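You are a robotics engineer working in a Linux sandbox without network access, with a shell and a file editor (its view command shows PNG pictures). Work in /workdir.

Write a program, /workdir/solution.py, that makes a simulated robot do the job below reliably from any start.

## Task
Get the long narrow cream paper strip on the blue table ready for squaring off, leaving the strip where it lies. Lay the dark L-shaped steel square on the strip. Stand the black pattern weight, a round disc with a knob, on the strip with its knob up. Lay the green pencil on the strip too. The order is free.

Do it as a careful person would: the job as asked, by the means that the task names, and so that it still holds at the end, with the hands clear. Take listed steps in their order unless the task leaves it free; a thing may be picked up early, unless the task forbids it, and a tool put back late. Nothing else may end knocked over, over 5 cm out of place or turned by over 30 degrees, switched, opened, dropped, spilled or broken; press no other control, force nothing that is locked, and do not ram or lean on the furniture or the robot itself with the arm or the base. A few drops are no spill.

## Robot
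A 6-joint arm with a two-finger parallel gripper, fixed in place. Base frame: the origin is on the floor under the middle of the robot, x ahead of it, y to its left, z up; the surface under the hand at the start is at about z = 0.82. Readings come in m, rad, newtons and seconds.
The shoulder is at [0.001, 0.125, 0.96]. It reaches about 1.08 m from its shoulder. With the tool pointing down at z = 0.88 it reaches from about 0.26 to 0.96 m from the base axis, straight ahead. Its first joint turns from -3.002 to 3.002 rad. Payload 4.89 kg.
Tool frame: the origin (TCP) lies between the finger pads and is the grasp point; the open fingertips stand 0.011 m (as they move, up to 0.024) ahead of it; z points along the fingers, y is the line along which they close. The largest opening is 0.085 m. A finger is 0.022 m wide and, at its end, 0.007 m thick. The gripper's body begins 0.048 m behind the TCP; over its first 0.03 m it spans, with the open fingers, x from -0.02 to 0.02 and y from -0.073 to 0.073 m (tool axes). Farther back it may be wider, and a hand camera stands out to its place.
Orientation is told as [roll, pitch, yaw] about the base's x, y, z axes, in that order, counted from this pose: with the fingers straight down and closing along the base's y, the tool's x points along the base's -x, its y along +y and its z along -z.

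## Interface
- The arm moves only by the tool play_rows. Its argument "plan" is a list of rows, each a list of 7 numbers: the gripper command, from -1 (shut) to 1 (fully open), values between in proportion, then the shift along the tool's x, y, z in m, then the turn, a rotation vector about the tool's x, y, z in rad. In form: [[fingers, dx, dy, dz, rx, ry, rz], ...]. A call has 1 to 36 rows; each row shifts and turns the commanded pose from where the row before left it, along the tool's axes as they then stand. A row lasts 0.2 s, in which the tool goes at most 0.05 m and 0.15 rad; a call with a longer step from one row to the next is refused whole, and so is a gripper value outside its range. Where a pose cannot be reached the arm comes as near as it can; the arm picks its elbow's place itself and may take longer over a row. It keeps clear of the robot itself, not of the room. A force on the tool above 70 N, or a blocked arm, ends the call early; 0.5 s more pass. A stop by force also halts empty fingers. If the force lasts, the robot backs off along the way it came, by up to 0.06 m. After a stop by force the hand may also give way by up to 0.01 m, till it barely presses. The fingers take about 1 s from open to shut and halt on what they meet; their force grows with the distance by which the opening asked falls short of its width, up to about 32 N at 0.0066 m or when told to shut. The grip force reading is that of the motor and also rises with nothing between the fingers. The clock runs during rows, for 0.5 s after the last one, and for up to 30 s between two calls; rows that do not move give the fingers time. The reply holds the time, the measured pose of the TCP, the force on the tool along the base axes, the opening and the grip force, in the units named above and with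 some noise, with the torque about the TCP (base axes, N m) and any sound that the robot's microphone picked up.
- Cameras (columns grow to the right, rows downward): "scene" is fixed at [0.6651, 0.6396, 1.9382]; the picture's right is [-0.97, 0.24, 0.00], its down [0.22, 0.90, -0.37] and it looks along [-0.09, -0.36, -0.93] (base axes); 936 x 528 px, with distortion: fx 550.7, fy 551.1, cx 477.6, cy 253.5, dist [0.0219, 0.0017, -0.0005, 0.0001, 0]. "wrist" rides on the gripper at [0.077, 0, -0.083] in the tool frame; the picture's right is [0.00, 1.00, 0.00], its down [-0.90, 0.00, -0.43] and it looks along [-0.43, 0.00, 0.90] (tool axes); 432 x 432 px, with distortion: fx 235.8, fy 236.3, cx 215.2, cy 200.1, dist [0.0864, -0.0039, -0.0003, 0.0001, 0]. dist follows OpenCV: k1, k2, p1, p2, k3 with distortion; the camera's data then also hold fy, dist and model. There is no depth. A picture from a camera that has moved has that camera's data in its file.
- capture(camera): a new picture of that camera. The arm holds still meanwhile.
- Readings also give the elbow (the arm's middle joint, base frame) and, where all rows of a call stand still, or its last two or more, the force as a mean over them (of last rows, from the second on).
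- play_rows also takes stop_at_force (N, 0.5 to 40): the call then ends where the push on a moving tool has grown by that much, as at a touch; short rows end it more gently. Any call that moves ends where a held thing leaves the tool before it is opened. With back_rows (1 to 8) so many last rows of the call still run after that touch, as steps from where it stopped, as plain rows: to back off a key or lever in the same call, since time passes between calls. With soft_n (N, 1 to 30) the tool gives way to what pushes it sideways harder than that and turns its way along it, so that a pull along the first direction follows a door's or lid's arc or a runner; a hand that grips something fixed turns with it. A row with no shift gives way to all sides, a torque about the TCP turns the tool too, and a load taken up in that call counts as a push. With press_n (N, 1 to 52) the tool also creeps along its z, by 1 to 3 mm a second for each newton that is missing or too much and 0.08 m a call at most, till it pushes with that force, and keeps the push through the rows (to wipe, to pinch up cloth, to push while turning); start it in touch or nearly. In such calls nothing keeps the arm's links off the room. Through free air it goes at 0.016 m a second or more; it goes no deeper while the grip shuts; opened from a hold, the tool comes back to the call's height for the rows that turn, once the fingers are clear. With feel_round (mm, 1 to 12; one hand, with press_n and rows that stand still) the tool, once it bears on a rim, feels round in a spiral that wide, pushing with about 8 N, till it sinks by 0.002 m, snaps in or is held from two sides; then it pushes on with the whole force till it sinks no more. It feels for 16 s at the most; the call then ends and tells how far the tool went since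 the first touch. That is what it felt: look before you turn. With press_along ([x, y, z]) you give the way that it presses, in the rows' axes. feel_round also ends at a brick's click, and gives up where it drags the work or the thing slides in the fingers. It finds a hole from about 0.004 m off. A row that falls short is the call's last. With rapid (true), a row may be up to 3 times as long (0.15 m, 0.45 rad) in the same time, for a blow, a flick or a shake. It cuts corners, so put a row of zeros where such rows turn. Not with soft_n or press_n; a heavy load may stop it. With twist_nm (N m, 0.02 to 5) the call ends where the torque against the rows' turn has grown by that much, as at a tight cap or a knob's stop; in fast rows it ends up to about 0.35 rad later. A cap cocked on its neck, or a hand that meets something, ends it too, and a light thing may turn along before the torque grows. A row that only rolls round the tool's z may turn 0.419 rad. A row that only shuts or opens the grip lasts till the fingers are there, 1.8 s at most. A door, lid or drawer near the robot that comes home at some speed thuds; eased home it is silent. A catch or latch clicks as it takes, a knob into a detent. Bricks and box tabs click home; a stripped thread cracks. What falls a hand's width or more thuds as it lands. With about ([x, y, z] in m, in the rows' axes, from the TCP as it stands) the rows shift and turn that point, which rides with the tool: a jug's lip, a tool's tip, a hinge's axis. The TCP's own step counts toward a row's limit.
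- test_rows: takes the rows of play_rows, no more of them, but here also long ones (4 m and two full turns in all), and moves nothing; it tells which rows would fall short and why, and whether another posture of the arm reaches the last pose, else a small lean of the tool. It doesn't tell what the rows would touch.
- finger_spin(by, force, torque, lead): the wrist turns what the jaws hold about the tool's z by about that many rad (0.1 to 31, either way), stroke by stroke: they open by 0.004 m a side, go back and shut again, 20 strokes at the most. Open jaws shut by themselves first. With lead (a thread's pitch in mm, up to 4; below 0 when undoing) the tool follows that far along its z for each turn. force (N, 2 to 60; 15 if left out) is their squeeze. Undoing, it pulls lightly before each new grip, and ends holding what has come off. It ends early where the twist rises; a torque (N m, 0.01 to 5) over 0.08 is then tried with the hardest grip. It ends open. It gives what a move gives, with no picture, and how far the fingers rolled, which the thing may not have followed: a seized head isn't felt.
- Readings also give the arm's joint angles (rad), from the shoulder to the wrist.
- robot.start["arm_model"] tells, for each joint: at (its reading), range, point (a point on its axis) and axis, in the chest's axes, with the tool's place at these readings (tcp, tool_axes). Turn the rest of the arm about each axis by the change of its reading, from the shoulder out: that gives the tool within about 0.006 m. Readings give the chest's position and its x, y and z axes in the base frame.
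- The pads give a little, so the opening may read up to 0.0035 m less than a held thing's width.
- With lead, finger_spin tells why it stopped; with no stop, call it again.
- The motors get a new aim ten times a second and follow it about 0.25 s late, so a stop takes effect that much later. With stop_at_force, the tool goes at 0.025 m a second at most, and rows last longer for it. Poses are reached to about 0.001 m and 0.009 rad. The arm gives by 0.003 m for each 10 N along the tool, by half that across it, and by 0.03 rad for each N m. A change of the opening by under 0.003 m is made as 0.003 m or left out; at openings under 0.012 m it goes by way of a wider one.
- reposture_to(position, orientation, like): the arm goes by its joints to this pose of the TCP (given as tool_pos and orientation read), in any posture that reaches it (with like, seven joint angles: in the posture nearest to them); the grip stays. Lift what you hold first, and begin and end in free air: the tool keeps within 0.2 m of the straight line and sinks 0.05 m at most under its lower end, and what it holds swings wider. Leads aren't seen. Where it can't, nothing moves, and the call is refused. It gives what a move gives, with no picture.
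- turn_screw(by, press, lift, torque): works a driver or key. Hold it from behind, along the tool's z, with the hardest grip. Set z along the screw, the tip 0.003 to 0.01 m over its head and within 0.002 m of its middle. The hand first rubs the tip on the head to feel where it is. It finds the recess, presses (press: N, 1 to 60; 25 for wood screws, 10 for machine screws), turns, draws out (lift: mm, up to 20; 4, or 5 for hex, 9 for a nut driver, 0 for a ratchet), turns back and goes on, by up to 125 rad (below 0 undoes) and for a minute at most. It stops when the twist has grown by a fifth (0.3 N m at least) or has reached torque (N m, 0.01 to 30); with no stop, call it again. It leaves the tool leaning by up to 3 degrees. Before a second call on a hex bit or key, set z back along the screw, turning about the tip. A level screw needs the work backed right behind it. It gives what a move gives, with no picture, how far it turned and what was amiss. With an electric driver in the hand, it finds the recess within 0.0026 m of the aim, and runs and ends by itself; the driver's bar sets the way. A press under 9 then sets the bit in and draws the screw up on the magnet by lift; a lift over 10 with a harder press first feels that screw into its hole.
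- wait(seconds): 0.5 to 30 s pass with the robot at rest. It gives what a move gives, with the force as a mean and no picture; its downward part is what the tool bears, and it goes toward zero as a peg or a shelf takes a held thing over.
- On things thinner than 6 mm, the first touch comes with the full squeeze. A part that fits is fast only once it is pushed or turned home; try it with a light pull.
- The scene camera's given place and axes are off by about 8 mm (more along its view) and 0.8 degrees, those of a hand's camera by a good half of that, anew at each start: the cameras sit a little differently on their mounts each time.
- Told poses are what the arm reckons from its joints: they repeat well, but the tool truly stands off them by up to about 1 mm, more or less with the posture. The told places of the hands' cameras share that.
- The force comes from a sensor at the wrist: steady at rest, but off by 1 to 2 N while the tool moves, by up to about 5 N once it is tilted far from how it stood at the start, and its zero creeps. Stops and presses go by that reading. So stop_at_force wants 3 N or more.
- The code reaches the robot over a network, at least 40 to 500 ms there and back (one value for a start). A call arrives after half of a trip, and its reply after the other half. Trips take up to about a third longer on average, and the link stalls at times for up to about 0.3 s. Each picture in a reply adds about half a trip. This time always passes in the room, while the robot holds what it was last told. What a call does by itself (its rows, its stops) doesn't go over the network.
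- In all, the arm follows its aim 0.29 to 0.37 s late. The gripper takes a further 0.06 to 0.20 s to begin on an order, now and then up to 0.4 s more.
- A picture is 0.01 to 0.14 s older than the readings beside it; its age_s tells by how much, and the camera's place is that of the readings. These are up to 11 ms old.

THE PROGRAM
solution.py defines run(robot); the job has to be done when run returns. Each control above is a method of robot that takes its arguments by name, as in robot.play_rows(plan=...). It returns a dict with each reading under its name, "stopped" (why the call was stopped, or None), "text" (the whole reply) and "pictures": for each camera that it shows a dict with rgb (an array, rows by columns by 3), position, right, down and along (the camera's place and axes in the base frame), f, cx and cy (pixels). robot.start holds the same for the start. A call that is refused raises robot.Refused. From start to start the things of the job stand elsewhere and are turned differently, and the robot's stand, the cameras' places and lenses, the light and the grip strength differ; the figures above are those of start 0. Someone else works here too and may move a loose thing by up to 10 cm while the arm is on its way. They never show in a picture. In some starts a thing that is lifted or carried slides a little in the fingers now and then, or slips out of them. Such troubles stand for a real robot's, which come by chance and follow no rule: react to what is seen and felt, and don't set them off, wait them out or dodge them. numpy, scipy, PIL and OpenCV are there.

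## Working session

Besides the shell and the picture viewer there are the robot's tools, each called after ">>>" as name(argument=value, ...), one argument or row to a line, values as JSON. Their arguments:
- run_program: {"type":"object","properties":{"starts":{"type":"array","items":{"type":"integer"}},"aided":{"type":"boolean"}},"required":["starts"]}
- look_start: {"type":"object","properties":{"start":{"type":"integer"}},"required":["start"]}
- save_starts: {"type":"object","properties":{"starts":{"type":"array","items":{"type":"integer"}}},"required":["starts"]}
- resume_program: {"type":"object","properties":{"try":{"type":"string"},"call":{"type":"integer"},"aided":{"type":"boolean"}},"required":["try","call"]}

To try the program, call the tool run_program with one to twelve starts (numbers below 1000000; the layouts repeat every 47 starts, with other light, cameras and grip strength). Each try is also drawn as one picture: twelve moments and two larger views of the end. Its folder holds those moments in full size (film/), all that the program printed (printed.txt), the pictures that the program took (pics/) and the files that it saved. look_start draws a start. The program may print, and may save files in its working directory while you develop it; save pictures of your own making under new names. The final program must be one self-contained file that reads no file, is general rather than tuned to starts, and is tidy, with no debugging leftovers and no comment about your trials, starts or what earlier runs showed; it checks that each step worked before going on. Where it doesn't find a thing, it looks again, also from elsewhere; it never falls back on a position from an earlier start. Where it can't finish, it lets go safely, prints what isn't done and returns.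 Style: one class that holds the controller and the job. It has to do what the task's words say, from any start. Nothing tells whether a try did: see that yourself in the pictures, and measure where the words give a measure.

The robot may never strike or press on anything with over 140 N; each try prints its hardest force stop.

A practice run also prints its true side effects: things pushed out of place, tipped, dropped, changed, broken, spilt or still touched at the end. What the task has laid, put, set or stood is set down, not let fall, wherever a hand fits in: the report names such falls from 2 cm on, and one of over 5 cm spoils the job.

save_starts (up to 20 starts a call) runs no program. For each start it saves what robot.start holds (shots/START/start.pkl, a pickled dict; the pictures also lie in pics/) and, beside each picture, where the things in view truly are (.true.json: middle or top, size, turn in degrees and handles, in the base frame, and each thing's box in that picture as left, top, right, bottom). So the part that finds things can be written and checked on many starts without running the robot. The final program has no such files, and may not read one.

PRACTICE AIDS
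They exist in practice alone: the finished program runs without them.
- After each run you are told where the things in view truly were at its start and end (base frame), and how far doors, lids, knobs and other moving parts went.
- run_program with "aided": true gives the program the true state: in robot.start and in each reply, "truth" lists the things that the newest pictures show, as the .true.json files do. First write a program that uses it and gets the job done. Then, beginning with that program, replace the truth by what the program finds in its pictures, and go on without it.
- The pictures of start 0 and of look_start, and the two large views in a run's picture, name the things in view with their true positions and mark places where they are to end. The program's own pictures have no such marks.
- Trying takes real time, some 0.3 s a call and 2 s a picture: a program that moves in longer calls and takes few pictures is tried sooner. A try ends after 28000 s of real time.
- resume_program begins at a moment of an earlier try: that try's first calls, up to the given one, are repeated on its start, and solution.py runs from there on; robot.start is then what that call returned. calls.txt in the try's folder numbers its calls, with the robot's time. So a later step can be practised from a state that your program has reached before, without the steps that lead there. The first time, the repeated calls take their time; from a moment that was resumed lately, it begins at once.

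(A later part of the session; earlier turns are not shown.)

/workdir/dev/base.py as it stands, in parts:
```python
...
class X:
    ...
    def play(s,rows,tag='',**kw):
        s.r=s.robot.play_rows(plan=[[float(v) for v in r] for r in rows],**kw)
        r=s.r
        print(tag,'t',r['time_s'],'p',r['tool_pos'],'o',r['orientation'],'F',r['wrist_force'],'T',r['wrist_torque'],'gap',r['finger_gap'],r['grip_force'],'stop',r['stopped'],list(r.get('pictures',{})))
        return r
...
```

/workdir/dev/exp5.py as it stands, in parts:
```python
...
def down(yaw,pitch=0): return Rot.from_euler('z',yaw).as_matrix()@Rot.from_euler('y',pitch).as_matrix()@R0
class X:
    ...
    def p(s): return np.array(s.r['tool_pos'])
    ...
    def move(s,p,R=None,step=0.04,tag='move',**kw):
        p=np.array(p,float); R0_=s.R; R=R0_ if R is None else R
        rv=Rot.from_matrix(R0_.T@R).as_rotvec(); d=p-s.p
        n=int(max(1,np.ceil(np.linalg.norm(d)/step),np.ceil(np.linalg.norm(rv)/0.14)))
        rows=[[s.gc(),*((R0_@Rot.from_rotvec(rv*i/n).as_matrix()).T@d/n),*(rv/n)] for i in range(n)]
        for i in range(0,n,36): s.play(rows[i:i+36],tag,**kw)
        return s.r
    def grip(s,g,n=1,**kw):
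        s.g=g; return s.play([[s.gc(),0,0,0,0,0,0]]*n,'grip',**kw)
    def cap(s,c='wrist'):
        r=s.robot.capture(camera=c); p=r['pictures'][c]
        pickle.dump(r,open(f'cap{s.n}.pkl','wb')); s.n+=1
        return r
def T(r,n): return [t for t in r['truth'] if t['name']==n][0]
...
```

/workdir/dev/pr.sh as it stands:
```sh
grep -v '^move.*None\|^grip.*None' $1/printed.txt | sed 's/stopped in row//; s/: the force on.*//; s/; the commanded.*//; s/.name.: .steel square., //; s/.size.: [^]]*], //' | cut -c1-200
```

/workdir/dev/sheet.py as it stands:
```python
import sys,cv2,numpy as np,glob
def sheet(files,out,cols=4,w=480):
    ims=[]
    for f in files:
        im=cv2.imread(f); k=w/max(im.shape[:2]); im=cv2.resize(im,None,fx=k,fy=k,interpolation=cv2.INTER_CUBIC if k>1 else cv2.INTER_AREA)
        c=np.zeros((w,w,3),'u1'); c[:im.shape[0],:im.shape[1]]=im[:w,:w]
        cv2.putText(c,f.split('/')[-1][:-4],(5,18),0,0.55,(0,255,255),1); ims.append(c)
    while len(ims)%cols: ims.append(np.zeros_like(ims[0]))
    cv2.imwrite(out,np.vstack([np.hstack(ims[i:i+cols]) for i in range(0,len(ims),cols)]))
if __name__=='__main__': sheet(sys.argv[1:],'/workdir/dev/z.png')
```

```bash
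cd /workdir; grep '^#' $(ls -d runs/* | tail -1)/printed.txt
```

```text
#=== along,pitch,dz,g 0.113 -0.2 0 0
#   closed (touch 0.8426) z 0.8447 F [-1.85, 0.2, 4.63] T [0.09, 0.17, 0.0] gap 0.0353 31.1
#   lifted z 0.8624 F [0.06, -0.15, -2.38] T [0.05, 0.07, 0.0] gap 0.0353 31.9
#      [0.902, -0.117, 0.839] -124.0 0 [0.838, 0.84]
#=== along,pitch,dz,g 0.1 -0.2 0 0
#   closed (touch 0.8427) z 0.8447 F [-0.06, -0.43, 4.0] T [0.11, 0.14, 0.01] gap 0.0353 32.4
#   lifted z 0.8623 F [0.22, -0.1, -2.32] T [0.08, 0.09, 0.03] gap 0.0339 31.6
#      [0.903, -0.118, 0.832] -124.0 7 [0.813, 0.85]
#=== along,pitch,dz,g 0.085 -0.2 0 0
#   closed (touch 0.8426) z 0.8448 F [-0.12, -0.46, 3.92] T [0.06, 0.12, 0.06] gap 0.0353 31.8
#   lifted z 0.8626 F [0.62, -0.6, -2.14] T [0.08, 0.15, 0.05] gap 0.0353 32.2
#      [0.907, -0.121, 0.831] -125.0 6 [0.814, 0.849]
#=== along,pitch,dz,g 0.06 -0.2 0 0
#   closed (touch 0.8423) z 0.8449 F [-0.41, -0.58, 4.15] T [0.12, 0.17, 0.03] gap 0.0353 31.5
#   lifted z 0.8623 F [0.1, -0.6, -1.6] T [0.06, 0.05, 0.04] gap 0.0353 31.7
#      [0.907, -0.122, 0.83] -125.0 5 [0.815, 0.845]
#=== along,pitch,dz,g 0.13 -0.2 0 0
#   closed (touch 0.8427) z 0.8447 F [-0.89, -0.3, 4.31] T [0.11, 0.08, 0.04] gap 0.0353 32.3
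#   lifted z 0.8629 F [-0.31, -0.5, -2.03] T [0.12, -0.06, 0.02] gap 0.0353 31.6
#      [0.907, -0.122, 0.842] -125.0 8 [0.82, 0.864]
#=== along,pitch,dz,g 0.15 -0.2 0 0
#   closed (touch 0.8425) z 0.8448 F [0.2, -0.64, 4.37] T [0.13, 0.1, -0.03] gap 0.0353 31.8
#   lifted z 0.8627 F [-0.18, -0.63, -2.25] T [0.18, -0.03, 0.03] gap 0.0353 31.7
#      [0.907, -0.122, 0.839] -125.0 7 [0.82, 0.858]
#=== along,pitch,dz,g 0.18 -0.2 0 0
#   closed (touch 0.8425) z 0.8447 F [-0.49, -0.46, 3.8] T [0.15, 0.11, 0.05] gap 0.0353 32.3
#   lifted z 0.8619 F [0.09, -0.55, -1.5] T [0.05, -0.13, 0.08] gap 0.0353 31.6
#      [0.908, -0.122, 0.835] -125.0 5 [0.82, 0.851]
#=== along,pitch,dz,g 0.14 -0.5 0 0
#   closed (touch 0.8436) z 0.8455 F [0.26, -0.83, 3.87] T [0.06, -0.09, -0.02] gap 0.0353 32.0
#   lifted z 0.8632 F [0.03, -1.24, -2.05] T [0.17, 0.06, 0.1] gap 0.0353 31.8
#      [0.909, -0.122, 0.84] -125.0 7 [0.82, 0.86]
#=== along,pitch,dz,g 0.14 -0.12 0 0
#   closed (touch 0.8419) z 0.8441 F [-0.94, -0.31, 3.83] T [-0.07, -0.17, -0.01] gap 0.0353 31.8
#   lifted z 0.8621 F [-0.66, -0.34, -1.98] T [0.03, -0.05, 0.04] gap 0.0353 31.8
#      [0.91, -0.122, 0.841] -125.0 7 [0.82, 0.861]
#=== along,pitch,dz,g 0.28 -0.2 0 0
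#   closed (touch 0.8317) z 0.8317 F [-0.52, -0.19, 0.38] T [0.35, -0.12, -0.05] gap 0.0353 32.2
#   lifted z 0.8512 F [-0.21, -0.12, -2.4] T [-0.18, 0.19, 0.02] gap 0.0353 31.3
#      [0.91, -0.123, 0.832] -125.0 3 [0.82, 0.844]
#=== along,pitch,dz,g -0.056 -0.2 0 0
#   closed (touch 0.8438) z 0.8455 F [-0.63, -0.61, 2.64] T [0.03, -0.14, 0.02] gap 0.0248 31.6
#   lifted z 0.8631 F [-0.34, 0.31, -0.74] T [-0.06, -0.1, 0.0] gap 0.0 24.9
#      [0.91, -0.124, 0.821] -125.0 0 [0.82, 0.822]
#=== along,pitch,dz,g -0.056 -0.4 0 0
#   closed (touch 0.8446) z 0.8461 F [-0.58, 0.2, 2.85] T [0.0, -0.06, -0.05] gap 0.0252 31.9
#   lifted z 0.8644 F [-0.19, 0.3, -1.09] T [-0.09, -0.09, -0.02] gap 0.0 25.8
#      [0.907, -0.127, 0.821] -125.0 0 [0.82, 0.822]
#=== along,pitch,dz,g -0.1 -0.3 0 0
#   closed (touch 0.8442) z 0.8458 F [-1.2, 0.39, 2.72] T [-0.09, -0.09, 0.07] gap 0.0252 32.1
#   lifted z 0.8644 F [-0.43, 0.54, -2.03] T [-0.06, -0.1, -0.07] gap 0.0252 32.2
#      [0.907, -0.127, 0.839] -125.0 10 [0.82, 0.859]
```

```bash
cd /workdir; (cat dev/base.py dev/exp4.py; echo "TESTS=[(a,p,0,0) for p in (-0.11,-0.16,-0.25,-0.5) for a in (0.103,0.108,0.118,0.123)]") | sed 's/x.play(\[\[x.gc(),\*(R.T@\[0,0,0.004\]),0,0,0\]\]\*5,.lift.);/x.play([[x.gc(),*(R.T@[0,0,0.004]),0,0,0]]*5+[[x.gc(),0,0.02,0,0,0,0]]*2+[[x.gc(),0,-0.02,0,0,0,0]]*2+[[x.gc(),0,0,0,0,0,0]]*20,"lift");/' > solution.py; grep -n '"lift"' solution.py | cut -c1-100
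cat dev/base.py > dev/exp5.py; cat >> dev/exp5.py <<'E'
def W(x,robot,tag=''):
    r=robot.wait(seconds=0.6); x.r=r; print('#  ',tag,'p',r['tool_pos'],'F',r['mean force'],'T',r['wrist_torque'],'gap',r['finger_gap'],r['grip_force'])
def run(robot):
    x=X(robot)
    S=np.array([-0.7345,0.6786,0]); Tt=np.array([0.6786,0.7345,0]); O=np.array([0.7285,0.112,0.82])
    for s,t,h,yaw,pitch in ((0.15,0.05,0.25,0.8,0),(0.15,0.0,0.15,-0.8,0),(0.15,0.0,0.15,2.3,0),(0.45,0.05,0.3,0.8,0),(0.78,0.05,0.2,0.8,0),(0.78,0.0,0.08,0.8,-0.5),(0.78,-0.05,0.2,2.3,0)):
        x.move(O+s*S+t*Tt+[0,0,h],down(yaw,pitch)); x.cap()
    w=np.array(T(robot.start,'black pattern weight')['centre'])
    x.move([*w[:2],1.0],down(0.4))
    x.move(w+[-0.08,-0.035,0.03],down(0.4,-0.5)); x.cap()
    x.move([*w[:2],0.92],down(0.4)); x.grip(0.06); w=np.array(T(x.cap(),'black pattern weight')['centre'])
    x.move([*w[:2],0.868]); x.cap(); x.grip(0.0); W(x,robot,'weight closed')
    x.move(x.p+[0,0,0.018],step=0.005); W(x,robot,'lifted'); print('#',T(x.cap(),'black pattern weight'))
    g=O+0.72*S; x.move([*g[:2],x.p[2]],down(1.2),step=0.025); W(x,robot,'there'); print('#',T(x.cap(),'black pattern weight'))
    x.move(x.p-[0,0,0.03],step=0.002,stop_at_force=4,tag='#touch'); W(x,robot,'down')
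    x.grip(0.06); x.move(x.p+[0,0,0.1]); print('#',T(x.cap(),'black pattern weight'))
    pe=T(x.cap('scene'),'green pencil'); w=np.array(pe['centre']); a=np.radians(pe['yaw'])
    x.move([*w[:2],0.95],down(a)); x.cap(); x.grip(0.03); x.move([*w[:2],0.86]); x.cap()
    x.move(x.p-[0,0,0.03],step=0.002,stop_at_force=4,tag='#touch'); x.move(x.p+[0,0,0.001]); x.grip(0.0);  W(x,robot,'pencil closed')
    x.move(x.p+[0,0,0.018],step=0.005); W(x,robot,'lifted'); print('#',T(x.cap(),'green pencil'))
    g=O+0.14*S; x.move([*g[:2],x.p[2]],down(-0.746),step=0.025); W(x,robot,'there'); print('#',T(x.cap(),'green pencil'))
    x.move(x.p-[0,0,0.03],step=0.002,stop_at_force=4,tag='#touch'); W(x,robot,'down')
    x.grip(0.025); x.move(x.p+[0,0,0.1]); print('#',T(x.cap(),'green pencil'))
E
```

```text
56:        x.play([[x.gc(),*(R.T@[0,0,0.004]),0,0,0]]*5+[[x.gc(),0,0.02,0,0,0,0]]*2+[[x.gc(),0,-0.02
```

>>> run_program(
  starts=[0],
  aided=true,
)

```text
start 0: the program ran to its end; ended at 281 s after 196 calls; force stops 0; side effects: none; picture: runs/009_start0/film.png
truly, at the start (base frame, m): steel square middle [0.901, -0.117, 0.821], turned -124.0 degrees; long paper strip middle [0.387, 0.436, 0.821], its own corners [[0.013, 0.711, 0.836], [0.691, 0.074, 0.82], [0.766, 0.15, 0.82], [0.109, 0.755, 0.821]], 100% lying open; black pattern weight middle [0.779, 0.398, 0.847], turned -58.0 degrees; green pencil middle [0.426, 0.68, 0.824], turned -15.0 degrees; pattern sheet middle [0.39, 0.34, 0.82], its own corners [[0.212, 0.485, 0.82], [0.406, 0.112, 0.816], [0.561, 0.191, 0.82], [0.381, 0.571, 0.82]], 100% lying open
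truly, at the end (base frame, m): steel square middle [0.838, -0.07, 0.821], turned -119.0 degrees; long paper strip middle [0.387, 0.436, 0.821], its own corners [[0.013, 0.711, 0.836], [0.691, 0.074, 0.82], [0.766, 0.15, 0.82], [0.109, 0.755, 0.821]], 100% lying open; black pattern weight middle [0.779, 0.398, 0.847], turned -58.0 degrees; green pencil middle [0.426, 0.68, 0.824], turned -15.0 degrees; red pattern weight middle [1.167, -0.106, 0.847], turned -45.0 degrees
 row's line, as far along as the tool got []
grip t 253.2 p [0.7885, -0.0045, 0.8455] o [0.0, -0.505, 0.96] F [-2.5, -0.4, 4.5] T [0.0, -0.28, -0.09] gap 0.0353 31.8 stop None []
#   closed (touch 0.8437) z 0.8455 F [-0.77, -0.69, 4.69] T [0.19, 0.11, 0.14] gap 0.0353 31.3
lift t 256.6 p [0.776, 0.0054, 0.8638] o [0.005, -0.501, 0.958] F [-0.2, -1.2, 0.0] T [0.16, 0.02, 0.07] gap 0.0 24.4 stop stopped in row 9: the held thing left the tool; the commanded pose is now the measured one []
#   lifted z 0.8636 F [-0.03, -1.35, -0.37] T [0.19, 0.01, 0.08] gap 0.0 24.2
#      [0.821, -0.066, 0.821] -125.0 0 [0.82, 0.822]
move t 259.5 p [0.7762, 0.0052, 0.8481] o [0.004, -0.501, 0.957] F [-0.4, -0.6, 2.5] T [0.14, 0.0, 0.07] gap 0.0 21.5 stop None []
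grip t 261.2 p [0.7759, 0.0053, 0.8468] o [0.004, -0.501, 0.957] F [0.1, -1.4, -0.1] T [0.16, 0.03, 0.11] gap 0.0458 0.1 stop None []
move t 262.0 p [0.7756, 0.0054, 0.8663] o [0.004, -0.501, 0.957] F [-0.1, -1.0, -0.4] T [0.14, 0.02, 0.05] gap 0.0458 0.2 stop None []
#=== along,pitch,dz,g 0.123 -0.5 0 0
grip t 263.2 p [0.7757, 0.0054, 0.8668] o [0.004, -0.501, 0.957] F [0.0, -1.3, -0.5] T [0.19, 0.01, 0.07] gap 0.05 0.1 stop None []
move t 264.1 p [0.7796, -0.0045, 0.8534] o [0.003, -0.503, 1.063] F [0.1, -1.0, -0.2] T [0.12, 0.04, 0.07] gap 0.05 0.1 stop None []
touch t 266.2 p [0.7788, -0.0046, 0.8435] o [0.003, -0.501, 1.063] F [-0.1, -1.5, 0.1] T [0.17, -0.01, 0.08] gap 0.05 0.5 stop stopped in row 8: the force on the tool changed by as much as was asked; the commanded pose now lies on the row's line, as far along as the tool got []
grip t 268.0 p [0.779, -0.0051, 0.8455] o [0.0, -0.503, 1.065] F [0.1, -1.3, 4.2] T [0.22, 0.05, 0.1] gap 0.0353 31.6 stop None []
#   closed (touch 0.8435) z 0.8455 F [-0.29, -1.05, 4.38] T [0.25, 0.14, 0.05] gap 0.0353 31.3
lift t 275.6 p [0.7794, -0.0046, 0.8632] o [0.002, -0.501, 1.063] F [0.0, -1.4, -2.5] T [0.2, 0.08, 0.08] gap 0.0353 31.5 stop None []
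#   lifted z 0.8632 F [-0.14, -1.1, -2.3] T [0.17, 0.07, 0.07] gap 0.0353 31.3
#      [0.839, -0.07, 0.839] -119.0 0 [0.837, 0.841]
move t 278.5 p [0.7787, -0.0047, 0.8468] o [0.002, -0.501, 1.063] F [0.2, -1.2, -2.0] T [0.17, 0.07, 0.1] gap 0.0353 31.1 stop None []
grip t 279.8 p [0.7787, -0.0047, 0.8468] o [0.002, -0.501, 1.063] F [0.0, -1.7, 0.3] T [0.2, 0.05, 0.09] gap 0.0465 0.1 stop None []
move t 280.6 p [0.7792, -0.005, 0.8668] o [0.002, -0.501, 1.063] F [-0.1, -0.9, -0.6] T [0.13, -0.01, 0.04] gap 0.0465 0.0 stop None []
```

```bash
cd /workdir; grep '^#' $(ls -d runs/* | tail -1)/printed.txt | grep -v 'closed\|lifted' | paste - -; cp dev/exp5.py solution.py
```

```text
#=== along,pitch,dz,g 0.103 -0.11 0 0	#      [0.901, -0.117, 0.821] -124.0 0 [0.82, 0.822]
#=== along,pitch,dz,g 0.108 -0.11 0 0	#      [0.891, -0.11, 0.838] -123.0 1 [0.835, 0.841]
#=== along,pitch,dz,g 0.118 -0.11 0 0	#      [0.892, -0.111, 0.839] -123.0 0 [0.837, 0.84]
#=== along,pitch,dz,g 0.123 -0.11 0 0	#      [0.892, -0.111, 0.839] -123.0 1 [0.835, 0.843]
#=== along,pitch,dz,g 0.103 -0.16 0 0	#      [0.873, -0.098, 0.821] -123.0 0 [0.82, 0.822]
#=== along,pitch,dz,g 0.108 -0.16 0 0	#      [0.862, -0.088, 0.838] -121.0 1 [0.835, 0.84]
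#=== along,pitch,dz,g 0.118 -0.16 0 0	#      [0.862, -0.088, 0.839] -121.0 0 [0.837, 0.84]
#=== along,pitch,dz,g 0.123 -0.16 0 0	#      [0.863, -0.088, 0.843] -121.0 8 [0.82, 0.866]
#=== along,pitch,dz,g 0.103 -0.25 0 0	#      [0.864, -0.088, 0.821] -121.0 0 [0.82, 0.822]
#=== along,pitch,dz,g 0.108 -0.25 0 0	#      [0.878, -0.098, 0.839] -121.0 0 [0.836, 0.841]
#=== along,pitch,dz,g 0.118 -0.25 0 0	#      [0.866, -0.089, 0.821] -121.0 0 [0.82, 0.822]
#=== along,pitch,dz,g 0.123 -0.25 0 0	#      [0.847, -0.087, 0.843] -126.0 8 [0.82, 0.867]
#=== along,pitch,dz,g 0.103 -0.5 0 0	#      [0.848, -0.087, 0.839] -126.0 0 [0.837, 0.84]
#=== along,pitch,dz,g 0.108 -0.5 0 0	#      [0.853, -0.09, 0.821] -125.0 0 [0.82, 0.822]
#=== along,pitch,dz,g 0.118 -0.5 0 0	#      [0.821, -0.066, 0.821] -125.0 0 [0.82, 0.822]
#=== along,pitch,dz,g 0.123 -0.5 0 0	#      [0.839, -0.07, 0.839] -119.0 0 [0.837, 0.841]
```

>>> run_program(
  starts=[0],
  aided=true,
)

```text
start 0: the program ran to its end; ended at 76 s after 56 calls; force stops 0; side effects: none; picture: runs/010_start0/film.png
truly, at the start (base frame, m): steel square middle [0.901, -0.117, 0.821], turned -124.0 degrees; long paper strip middle [0.387, 0.436, 0.821], its own corners [[0.013, 0.711, 0.836], [0.691, 0.074, 0.82], [0.766, 0.15, 0.82], [0.109, 0.755, 0.821]], 100% lying open; black pattern weight middle [0.779, 0.398, 0.847], turned -58.0 degrees; green pencil middle [0.426, 0.68, 0.824], turned -15.0 degrees; pattern sheet middle [0.39, 0.34, 0.82], its own corners [[0.212, 0.485, 0.82], [0.406, 0.112, 0.816], [0.561, 0.191, 0.82], [0.381, 0.571, 0.82]], 100% lying open
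truly, at the end (base frame, m): steel square middle [0.901, -0.117, 0.821], turned -124.0 degrees; long paper strip middle [0.387, 0.436, 0.821], its own corners [[0.013, 0.711, 0.836], [0.691, 0.074, 0.82], [0.766, 0.149, 0.82], [0.109, 0.756, 0.821]], 100% lying open; black pattern weight middle [0.199, 0.6, 0.847], turned -10.0 degrees; green pencil middle [0.441, 0.624, 0.824], turned -17.0 degrees; pattern sheet middle [0.39, 0.339, 0.82], its own corners [[0.212, 0.485, 0.82], [0.406, 0.112, 0.816], [0.561, 0.191, 0.82], [0.381, 0.571, 0.82]], 100% lying open; steel rule middle [0.844, 0.619, 0.821], turned -43.0 degrees
[-0.002, -0.002, -0.262] F [-0.2, -0.1, 0.0] T [0.01, -0.02, 0.02] gap 0.0301 0.0 stop None []
move t 56.9 p [0.4267, 0.6804, 0.8599] o [-0.002, -0.002, -0.262] F [0.2, 0.1, -0.3] T [-0.02, 0.02, 0.01] gap 0.0301 0.1 stop None []
#touch t 59.8 p [0.4269, 0.6804, 0.8436] o [-0.002, -0.002, -0.262] F [-0.1, -0.2, 1.0] T [0.02, -0.03, 0.02] gap 0.0301 0.1 stop stopped in row 11: the force on the tool changed by as much as was asked; the commanded pose now lies on the row's line, as far along as the tool got []
move t 60.7 p [0.4269, 0.6805, 0.8445] o [-0.002, -0.002, -0.262] F [0.1, -0.2, 0.2] T [0.03, 0.0, 0.01] gap 0.0301 0.1 stop None []
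grip t 62.1 p [0.4269, 0.6806, 0.8445] o [-0.002, -0.002, -0.262] F [0.1, 0.0, 0.2] T [0.0, 0.01, 0.01] gap 0.0084 31.7 stop None []
#   pencil closed p [0.4269, 0.6805, 0.8445] F [0.09, -0.19, 0.14] T [0.06, -0.01, 0.01] gap 0.0084 31.8
move t 64.8 p [0.4268, 0.6804, 0.8625] o [-0.002, -0.002, -0.262] F [0.4, 0.1, -0.2] T [-0.01, 0.05, 0.0] gap 0.0084 32.4 stop None []
#   lifted p [0.4268, 0.6805, 0.8625] F [0.2, 0.18, -0.27] T [-0.09, 0.05, 0.0] gap 0.0084 32.2
# {'name': 'green pencil', 'centre': [0.426, 0.681, 0.842], 'size': [0.176, 0.008, 0.007], 'yaw': -15.0, 'tilt': 0, 'foot_top_z': [0.838, 0.845]}
move t 67.8 p [0.4754, 0.5647, 0.862] o [0.0, -0.005, -0.382] F [-0.3, 0.4, 0.1] T [-0.06, -0.03, 0.01] gap 0.0 25.4 stop stopped in row 6: the held thing left the tool; the commanded pose is now the measured one []
#   there p [0.4755, 0.5647, 0.862] F [-0.2, 0.17, 0.09] T [-0.04, -0.06, 0.01] gap 0.0 26.3
# {'name': 'green pencil', 'centre': [0.441, 0.624, 0.824], 'size': [0.176, 0.008, 0.007], 'yaw': -17.0, 'tilt': 180, 'foot_top_z': [0.82, 0.827]}
#touch t 71.9 p [0.4759, 0.5647, 0.8438] o [0.0, -0.004, -0.38] F [-0.1, -0.1, 0.2] T [0.01, -0.02, 0.02] gap 0.0 25.7 stop stopped in row 12: the force on the tool changed by as much as was asked; the commanded pose now lies on the row's line, as far along as the tool got []
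#   down p [0.4759, 0.5648, 0.8438] F [-0.3, -0.08, 0.08] T [0.05, -0.03, 0.01] gap 0.0 25.6
grip t 74.3 p [0.4759, 0.5648, 0.8438] o [0.0, -0.004, -0.38] F [-0.3, 0.4, 0.0] T [-0.05, -0.04, 0.02] gap 0.0248 0.0 stop None []
move t 75.6 p [0.4757, 0.5648, 0.9448] o [0.002, -0.005, -0.38] F [-0.1, -0.4, 0.1] T [0.05, -0.03, 0.02] gap 0.0248 0.2 stop None []
# {'name': 'green pencil', 'centre': [0.441, 0.624, 0.824], 'size': [0.176, 0.008, 0.007], 'yaw': -17.0, 'tilt': 180, 'foot_top_z': [0.82, 0.827]}
```

```bash
cd /workdir; d=$(ls -d runs/* | tail -1); grep '^#' $d/printed.txt | cut -c1-170; python3 dev/sheet.py $(ls $d/pics/*wrist.png | tail -n +2 | head -16)
```

```text
#   weight closed p [0.822, 0.4593, 0.8676] F [-0.07, -0.11, 0.58] T [-0.16, -0.04, 0.02] gap 0.0308 32.4
#   lifted p [0.8231, 0.4592, 0.8856] F [0.25, -0.02, -7.45] T [0.01, 0.05, 0.01] gap 0.0308 31.1
# {'name': 'black pattern weight', 'centre': [0.824, 0.459, 0.865], 'size': [0.08, 0.08, 0.054], 'yaw': -55.0, 'tilt': 0, 'foot_top_z': [0.838, 0.892]}
#   there p [0.1988, 0.5987, 0.8829] F [0.21, 0.19, -6.9] T [-0.07, 0.05, 0.01] gap 0.0308 32.0
# {'name': 'black pattern weight', 'centre': [0.199, 0.6, 0.862], 'size': [0.08, 0.08, 0.054], 'yaw': -9.0, 'tilt': 0, 'foot_top_z': [0.835, 0.889]}
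#touch t 47.2 p [0.1989, 0.5991, 0.8682] o [0.0, -0.002, 1.202] F [-0.2, 0.0, -5.6] T [-0.01, -0.02, 0.01] gap 0.0308 32.1 stop stopped in row 11: the force on the tool c
#   down p [0.1986, 0.5985, 0.8686] F [-0.33, 0.12, -6.03] T [0.02, -0.06, 0.01] gap 0.0308 32.3
# {'name': 'black pattern weight', 'centre': [0.199, 0.6, 0.847], 'size': [0.08, 0.08, 0.054], 'yaw': -10.0, 'tilt': 0, 'foot_top_z': [0.82, 0.874]}
#touch t 59.8 p [0.4269, 0.6804, 0.8436] o [-0.002, -0.002, -0.262] F [-0.1, -0.2, 1.0] T [0.02, -0.03, 0.02] gap 0.0301 0.1 stop stopped in row 11: the force on the tool
#   pencil closed p [0.4269, 0.6805, 0.8445] F [0.09, -0.19, 0.14] T [0.06, -0.01, 0.01] gap 0.0084 31.8
#   lifted p [0.4268, 0.6805, 0.8625] F [0.2, 0.18, -0.27] T [-0.09, 0.05, 0.0] gap 0.0084 32.2
# {'name': 'green pencil', 'centre': [0.426, 0.681, 0.842], 'size': [0.176, 0.008, 0.007], 'yaw': -15.0, 'tilt': 0, 'foot_top_z': [0.838, 0.845]}
#   there p [0.4755, 0.5647, 0.862] F [-0.2, 0.17, 0.09] T [-0.04, -0.06, 0.01] gap 0.0 26.3
# {'name': 'green pencil', 'centre': [0.441, 0.624, 0.824], 'size': [0.176, 0.008, 0.007], 'yaw': -17.0, 'tilt': 180, 'foot_top_z': [0.82, 0.827]}
#touch t 71.9 p [0.4759, 0.5647, 0.8438] o [0.0, -0.004, -0.38] F [-0.1, -0.1, 0.2] T [0.01, -0.02, 0.02] gap 0.0 25.7 stop stopped in row 12: the force on the tool chang
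#   down p [0.4759, 0.5648, 0.8438] F [-0.3, -0.08, 0.08] T [0.05, -0.03, 0.01] gap 0.0 25.6
# {'name': 'green pencil', 'centre': [0.441, 0.624, 0.824], 'size': [0.176, 0.008, 0.007], 'yaw': -17.0, 'tilt': 180, 'foot_top_z': [0.82, 0.827]}
```

View /workdir/dev/z.png

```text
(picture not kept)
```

```bash
cd /workdir; grep '^#===\|^lift\|closed' runs/009_start0/printed.txt | sed 's/; the commanded.*//; s/ o \[[^]]*\]//; s/ T \[[^]]*\]//' | cut -c1-150; grep -v '^#' runs/010_start0/printed.txt | sed -n 14,22p | cut -c1-150
```

```text
#=== along,pitch,dz,g 0.103 -0.11 0 0
#   closed (touch 0.8421) z 0.8442 F [-0.84, 0.3, 3.78] gap 0.0353 31.8
lift t 14.6 p [0.8643, -0.0224, 0.8583] F [0.0, -0.4, -0.6] gap 0.0 24.8 stop stopped in row 5: the held thing left the tool
#=== along,pitch,dz,g 0.108 -0.11 0 0
#   closed (touch 0.8421) z 0.844 F [-0.27, -0.3, 4.21] gap 0.0353 32.4
lift t 33.2 p [0.8498, -0.0191, 0.8618] F [0.0, -0.3, -2.3] gap 0.0353 31.9 stop None []
#=== along,pitch,dz,g 0.118 -0.11 0 0
#   closed (touch 0.8419) z 0.8441 F [0.08, -0.29, 4.08] gap 0.0353 31.7
lift t 52.1 p [0.8447, -0.0289, 0.8616] F [0.0, 0.1, -2.2] gap 0.0353 32.1 stop None []
#=== along,pitch,dz,g 0.123 -0.11 0 0
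#   closed (touch 0.8418) z 0.8437 F [-0.42, -0.02, 3.81] gap 0.0353 32.5
lift t 70.8 p [0.8421, -0.0339, 0.8617] F [-0.4, 0.0, -2.2] gap 0.0353 31.9 stop None []
#=== along,pitch,dz,g 0.103 -0.16 0 0
#   closed (touch 0.8424) z 0.8444 F [0.34, -0.27, 4.7] gap 0.0353 32.1
lift t 86.0 p [0.8524, -0.0183, 0.8628] F [-0.3, -0.8, 0.4] gap 0.0 8.2 stop stopped in row 10: the held thing left the tool
#=== along,pitch,dz,g 0.108 -0.16 0 0
#   closed (touch 0.8421) z 0.8443 F [-0.39, -0.2, 3.97] gap 0.0353 31.6
lift t 105.4 p [0.8163, -0.0006, 0.8618] F [-0.2, -0.2, -2.2] gap 0.0353 31.5 stop None []
#=== along,pitch,dz,g 0.118 -0.16 0 0
#   closed (touch 0.8423) z 0.8445 F [-0.76, -0.29, 4.16] gap 0.0353 31.7
lift t 124.1 p [0.8118, -0.0093, 0.8621] F [-0.5, -0.4, -2.0] gap 0.0353 31.4 stop None []
#=== along,pitch,dz,g 0.123 -0.16 0 0
#   closed (touch 0.8426) z 0.8443 F [-0.47, -0.08, 4.41] gap 0.0353 31.8
lift t 142.8 p [0.8101, -0.0137, 0.8619] F [-0.3, -0.2, -2.7] gap 0.0353 31.1 stop None []
#=== along,pitch,dz,g 0.103 -0.25 0 0
#   closed (touch 0.8429) z 0.845 F [-0.79, -0.47, 4.14] gap 0.0353 32.1
lift t 156.8 p [0.8096, 0.0083, 0.8629] F [0.0, -0.4, -0.2] gap 0.0 19.3 stop stopped in row 6: the held thing left the tool
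#=== along,pitch,dz,g 0.108 -0.25 0 0
#   closed (touch 0.8429) z 0.8451 F [-0.94, -0.38, 4.16] gap 0.0353 31.8
lift t 175.4 p [0.8319, -0.0121, 0.8631] F [-0.6, -0.5, -2.4] gap 0.0353 31.1 stop None []
#=== along,pitch,dz,g 0.118 -0.25 0 0
#   closed (touch 0.8429) z 0.845 F [-0.72, -0.17, 4.4] gap 0.0353 31.3
lift t 189.8 p [0.8066, -0.0086, 0.8628] F [-0.2, -0.8, -0.3] gap 0.0 23.2 stop stopped in row 8: the held thing left the tool
#=== along,pitch,dz,g 0.123 -0.25 0 0
#   closed (touch 0.8429) z 0.8449 F [-0.09, -0.38, 4.07] gap 0.0353 31.5
lift t 208.8 p [0.7985, -0.0095, 0.8628] F [-0.3, -0.5, -2.2] gap 0.0353 31.3 stop None []
#=== along,pitch,dz,g 0.103 -0.5 0 0
#   closed (touch 0.8435) z 0.8453 F [-0.61, -0.55, 3.74] gap 0.0353 31.7
lift t 227.5 p [0.8081, 0.001, 0.8631] F [-0.1, -1.2, -2.6] gap 0.0353 31.7 stop None []
#=== along,pitch,dz,g 0.108 -0.5 0 0
#   closed (touch 0.8435) z 0.8455 F [-0.61, -1.06, 3.97] gap 0.0353 32.2
lift t 242.5 p [0.8056, -0.003, 0.8639] F [-0.2, -1.3, -0.1] gap 0.0 25.6 stop stopped in row 12: the held thing left the tool
#=== along,pitch,dz,g 0.118 -0.5 0 0
#   closed (touch 0.8437) z 0.8455 F [-0.77, -0.69, 4.69] gap 0.0353 31.3
lift t 256.6 p [0.776, 0.0054, 0.8638] F [-0.2, -1.2, 0.0] gap 0.0 24.4 stop stopped in row 9: the held thing left the tool
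#=== along,pitch,dz,g 0.123 -0.5 0 0
#   closed (touch 0.8435) z 0.8455 F [-0.29, -1.05, 4.38] gap 0.0353 31.3
lift t 275.6 p [0.7794, -0.0046, 0.8632] F [0.0, -1.4, -2.5] gap 0.0353 31.5 stop None []
move t 36.0 p [0.8229, 0.4591, 0.8851] o [0.0, 0.006, 0.393] F [0.0, 0.2, -7.4] T [-0.04, -0.01, 0.01] gap 0.0308 32.2 stop None []
move t 43.1 p [0.1983, 0.5988, 0.8829] o [-0.002, -0.002, 1.202] F [0.0, 0.2, -7.1] T [-0.04, 0.02, 0.01] gap 0.0308 31.3 stop None []
grip t 49.8 p [0.1986, 0.5985, 0.8686] o [0.0, -0.002, 1.202] F [-0.3, 0.3, -0.1] T [-0.05, -0.04, 0.01] gap 0.0598 0.1 stop None []
move t 51.0 p [0.1983, 0.5983, 0.9692] o [0.0, -0.003, 1.202] F [0.2, 0.1, -0.5] T [-0.01, 0.04, 0.0] gap 0.0598 0.2 stop None []
move t 54.1 p [0.4263, 0.6801, 0.9489] o [-0.002, -0.002, -0.264] F [-0.4, -0.2, -0.4] T [0.02, -0.05, 0.02] gap 0.0598 0.0 stop None []
grip t 55.6 p [0.4253, 0.6807, 0.9493] o [-0.002, -0.002, -0.262] F [-0.2, -0.1, 0.0] T [0.01, -0.02, 0.02] gap 0.0301 0.0 stop None []
move t 56.9 p [0.4267, 0.6804, 0.8599] o [-0.002, -0.002, -0.262] F [0.2, 0.1, -0.3] T [-0.02, 0.02, 0.01] gap 0.0301 0.1 stop None []
move t 60.7 p [0.4269, 0.6805, 0.8445] o [-0.002, -0.002, -0.262] F [0.1, -0.2, 0.2] T [0.03, 0.0, 0.01] gap 0.0301 0.1 stop None []
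grip t 62.1 p [0.4269, 0.6806, 0.8445] o [-0.002, -0.002, -0.262] F [0.1, 0.0, 0.2] T [0.0, 0.01, 0.01] gap 0.0084 31.7 stop None []
```

```bash
cd /workdir; cat dev/base.py > solution.py; cat >> solution.py <<'E'
def frame(r):
    sq=T(r,'steel square')
    a=np.radians(sq['yaw']); u=np.array([np.cos(a),np.sin(a),0]); v=np.array([-u[1],u[0],0])
    return np.array(sq['centre'])-0.1525*u-0.1015*v,u,v,a
def run(robot):
    x=X(robot)
    corner,u,v,a=frame(robot.start)
    gp=corner+0.11*u+0.016*v
    x.grip(0.05)
    x.move([*gp[:2],1.0],down(a+np.pi)); x.move([*gp[:2],0.86])
    for k in range(10):
        pitch=-0.16 if k%4<2 else -0.3; gentle=k%2
        corner,u,v,a=frame(x.cap('scene'))
        gp=corner+0.115*u+0.0175*v
        R=down(a+np.pi,pitch)
        low=0.022*R[:,2]+0.011*R[:,0]*-np.sign(R[2,0])
        tip=gp.copy(); tip[2]=0.828
        x.move(tip-low,R)
        x.move(x.p-[0,0,0.02],step=0.002,stop_at_force=4,tag='touch'); z0=x.p[2]
        x.grip(0,1); g0=x.r['finger_gap']
        d=np.array([0.86,0.03,0])-gp; d[2]=0; d=R.T@(d/np.linalg.norm(d))
        if gentle:
            w=np.sin(np.linspace(0,2*np.pi,30))*0.005
            rows=[[-1,*(R.T@[0,0,0.003]),0,0,0]]*6+[[-1,*(d*e),0,0,0] for e in w]
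        else:
            rows=[[-1,*(R.T@[0,0,0.0045]),0,0,0]]*4+([[-1,*(d*0.02),0,0,0]]*2+[[-1,*(-d*0.02),0,0,0]]*2)*2+[[-1,0,0,0,0,0,0]]*24
        r=x.play(rows); t=T(x.cap('scene'),'steel square')
        print('#',k,pitch,'gentle' if gentle else 'abrupt',g0,r['finger_gap'],(r['stopped'] or '')[:20],t['tilt'],t['foot_top_z'])
        if r['finger_gap']>0.02: x.move([*x.p[:2],z0+0.003],step=0.004)
        x.grip(0.05,2); x.move([*x.p[:2],0.865])
E
```

```text
(no output)
```

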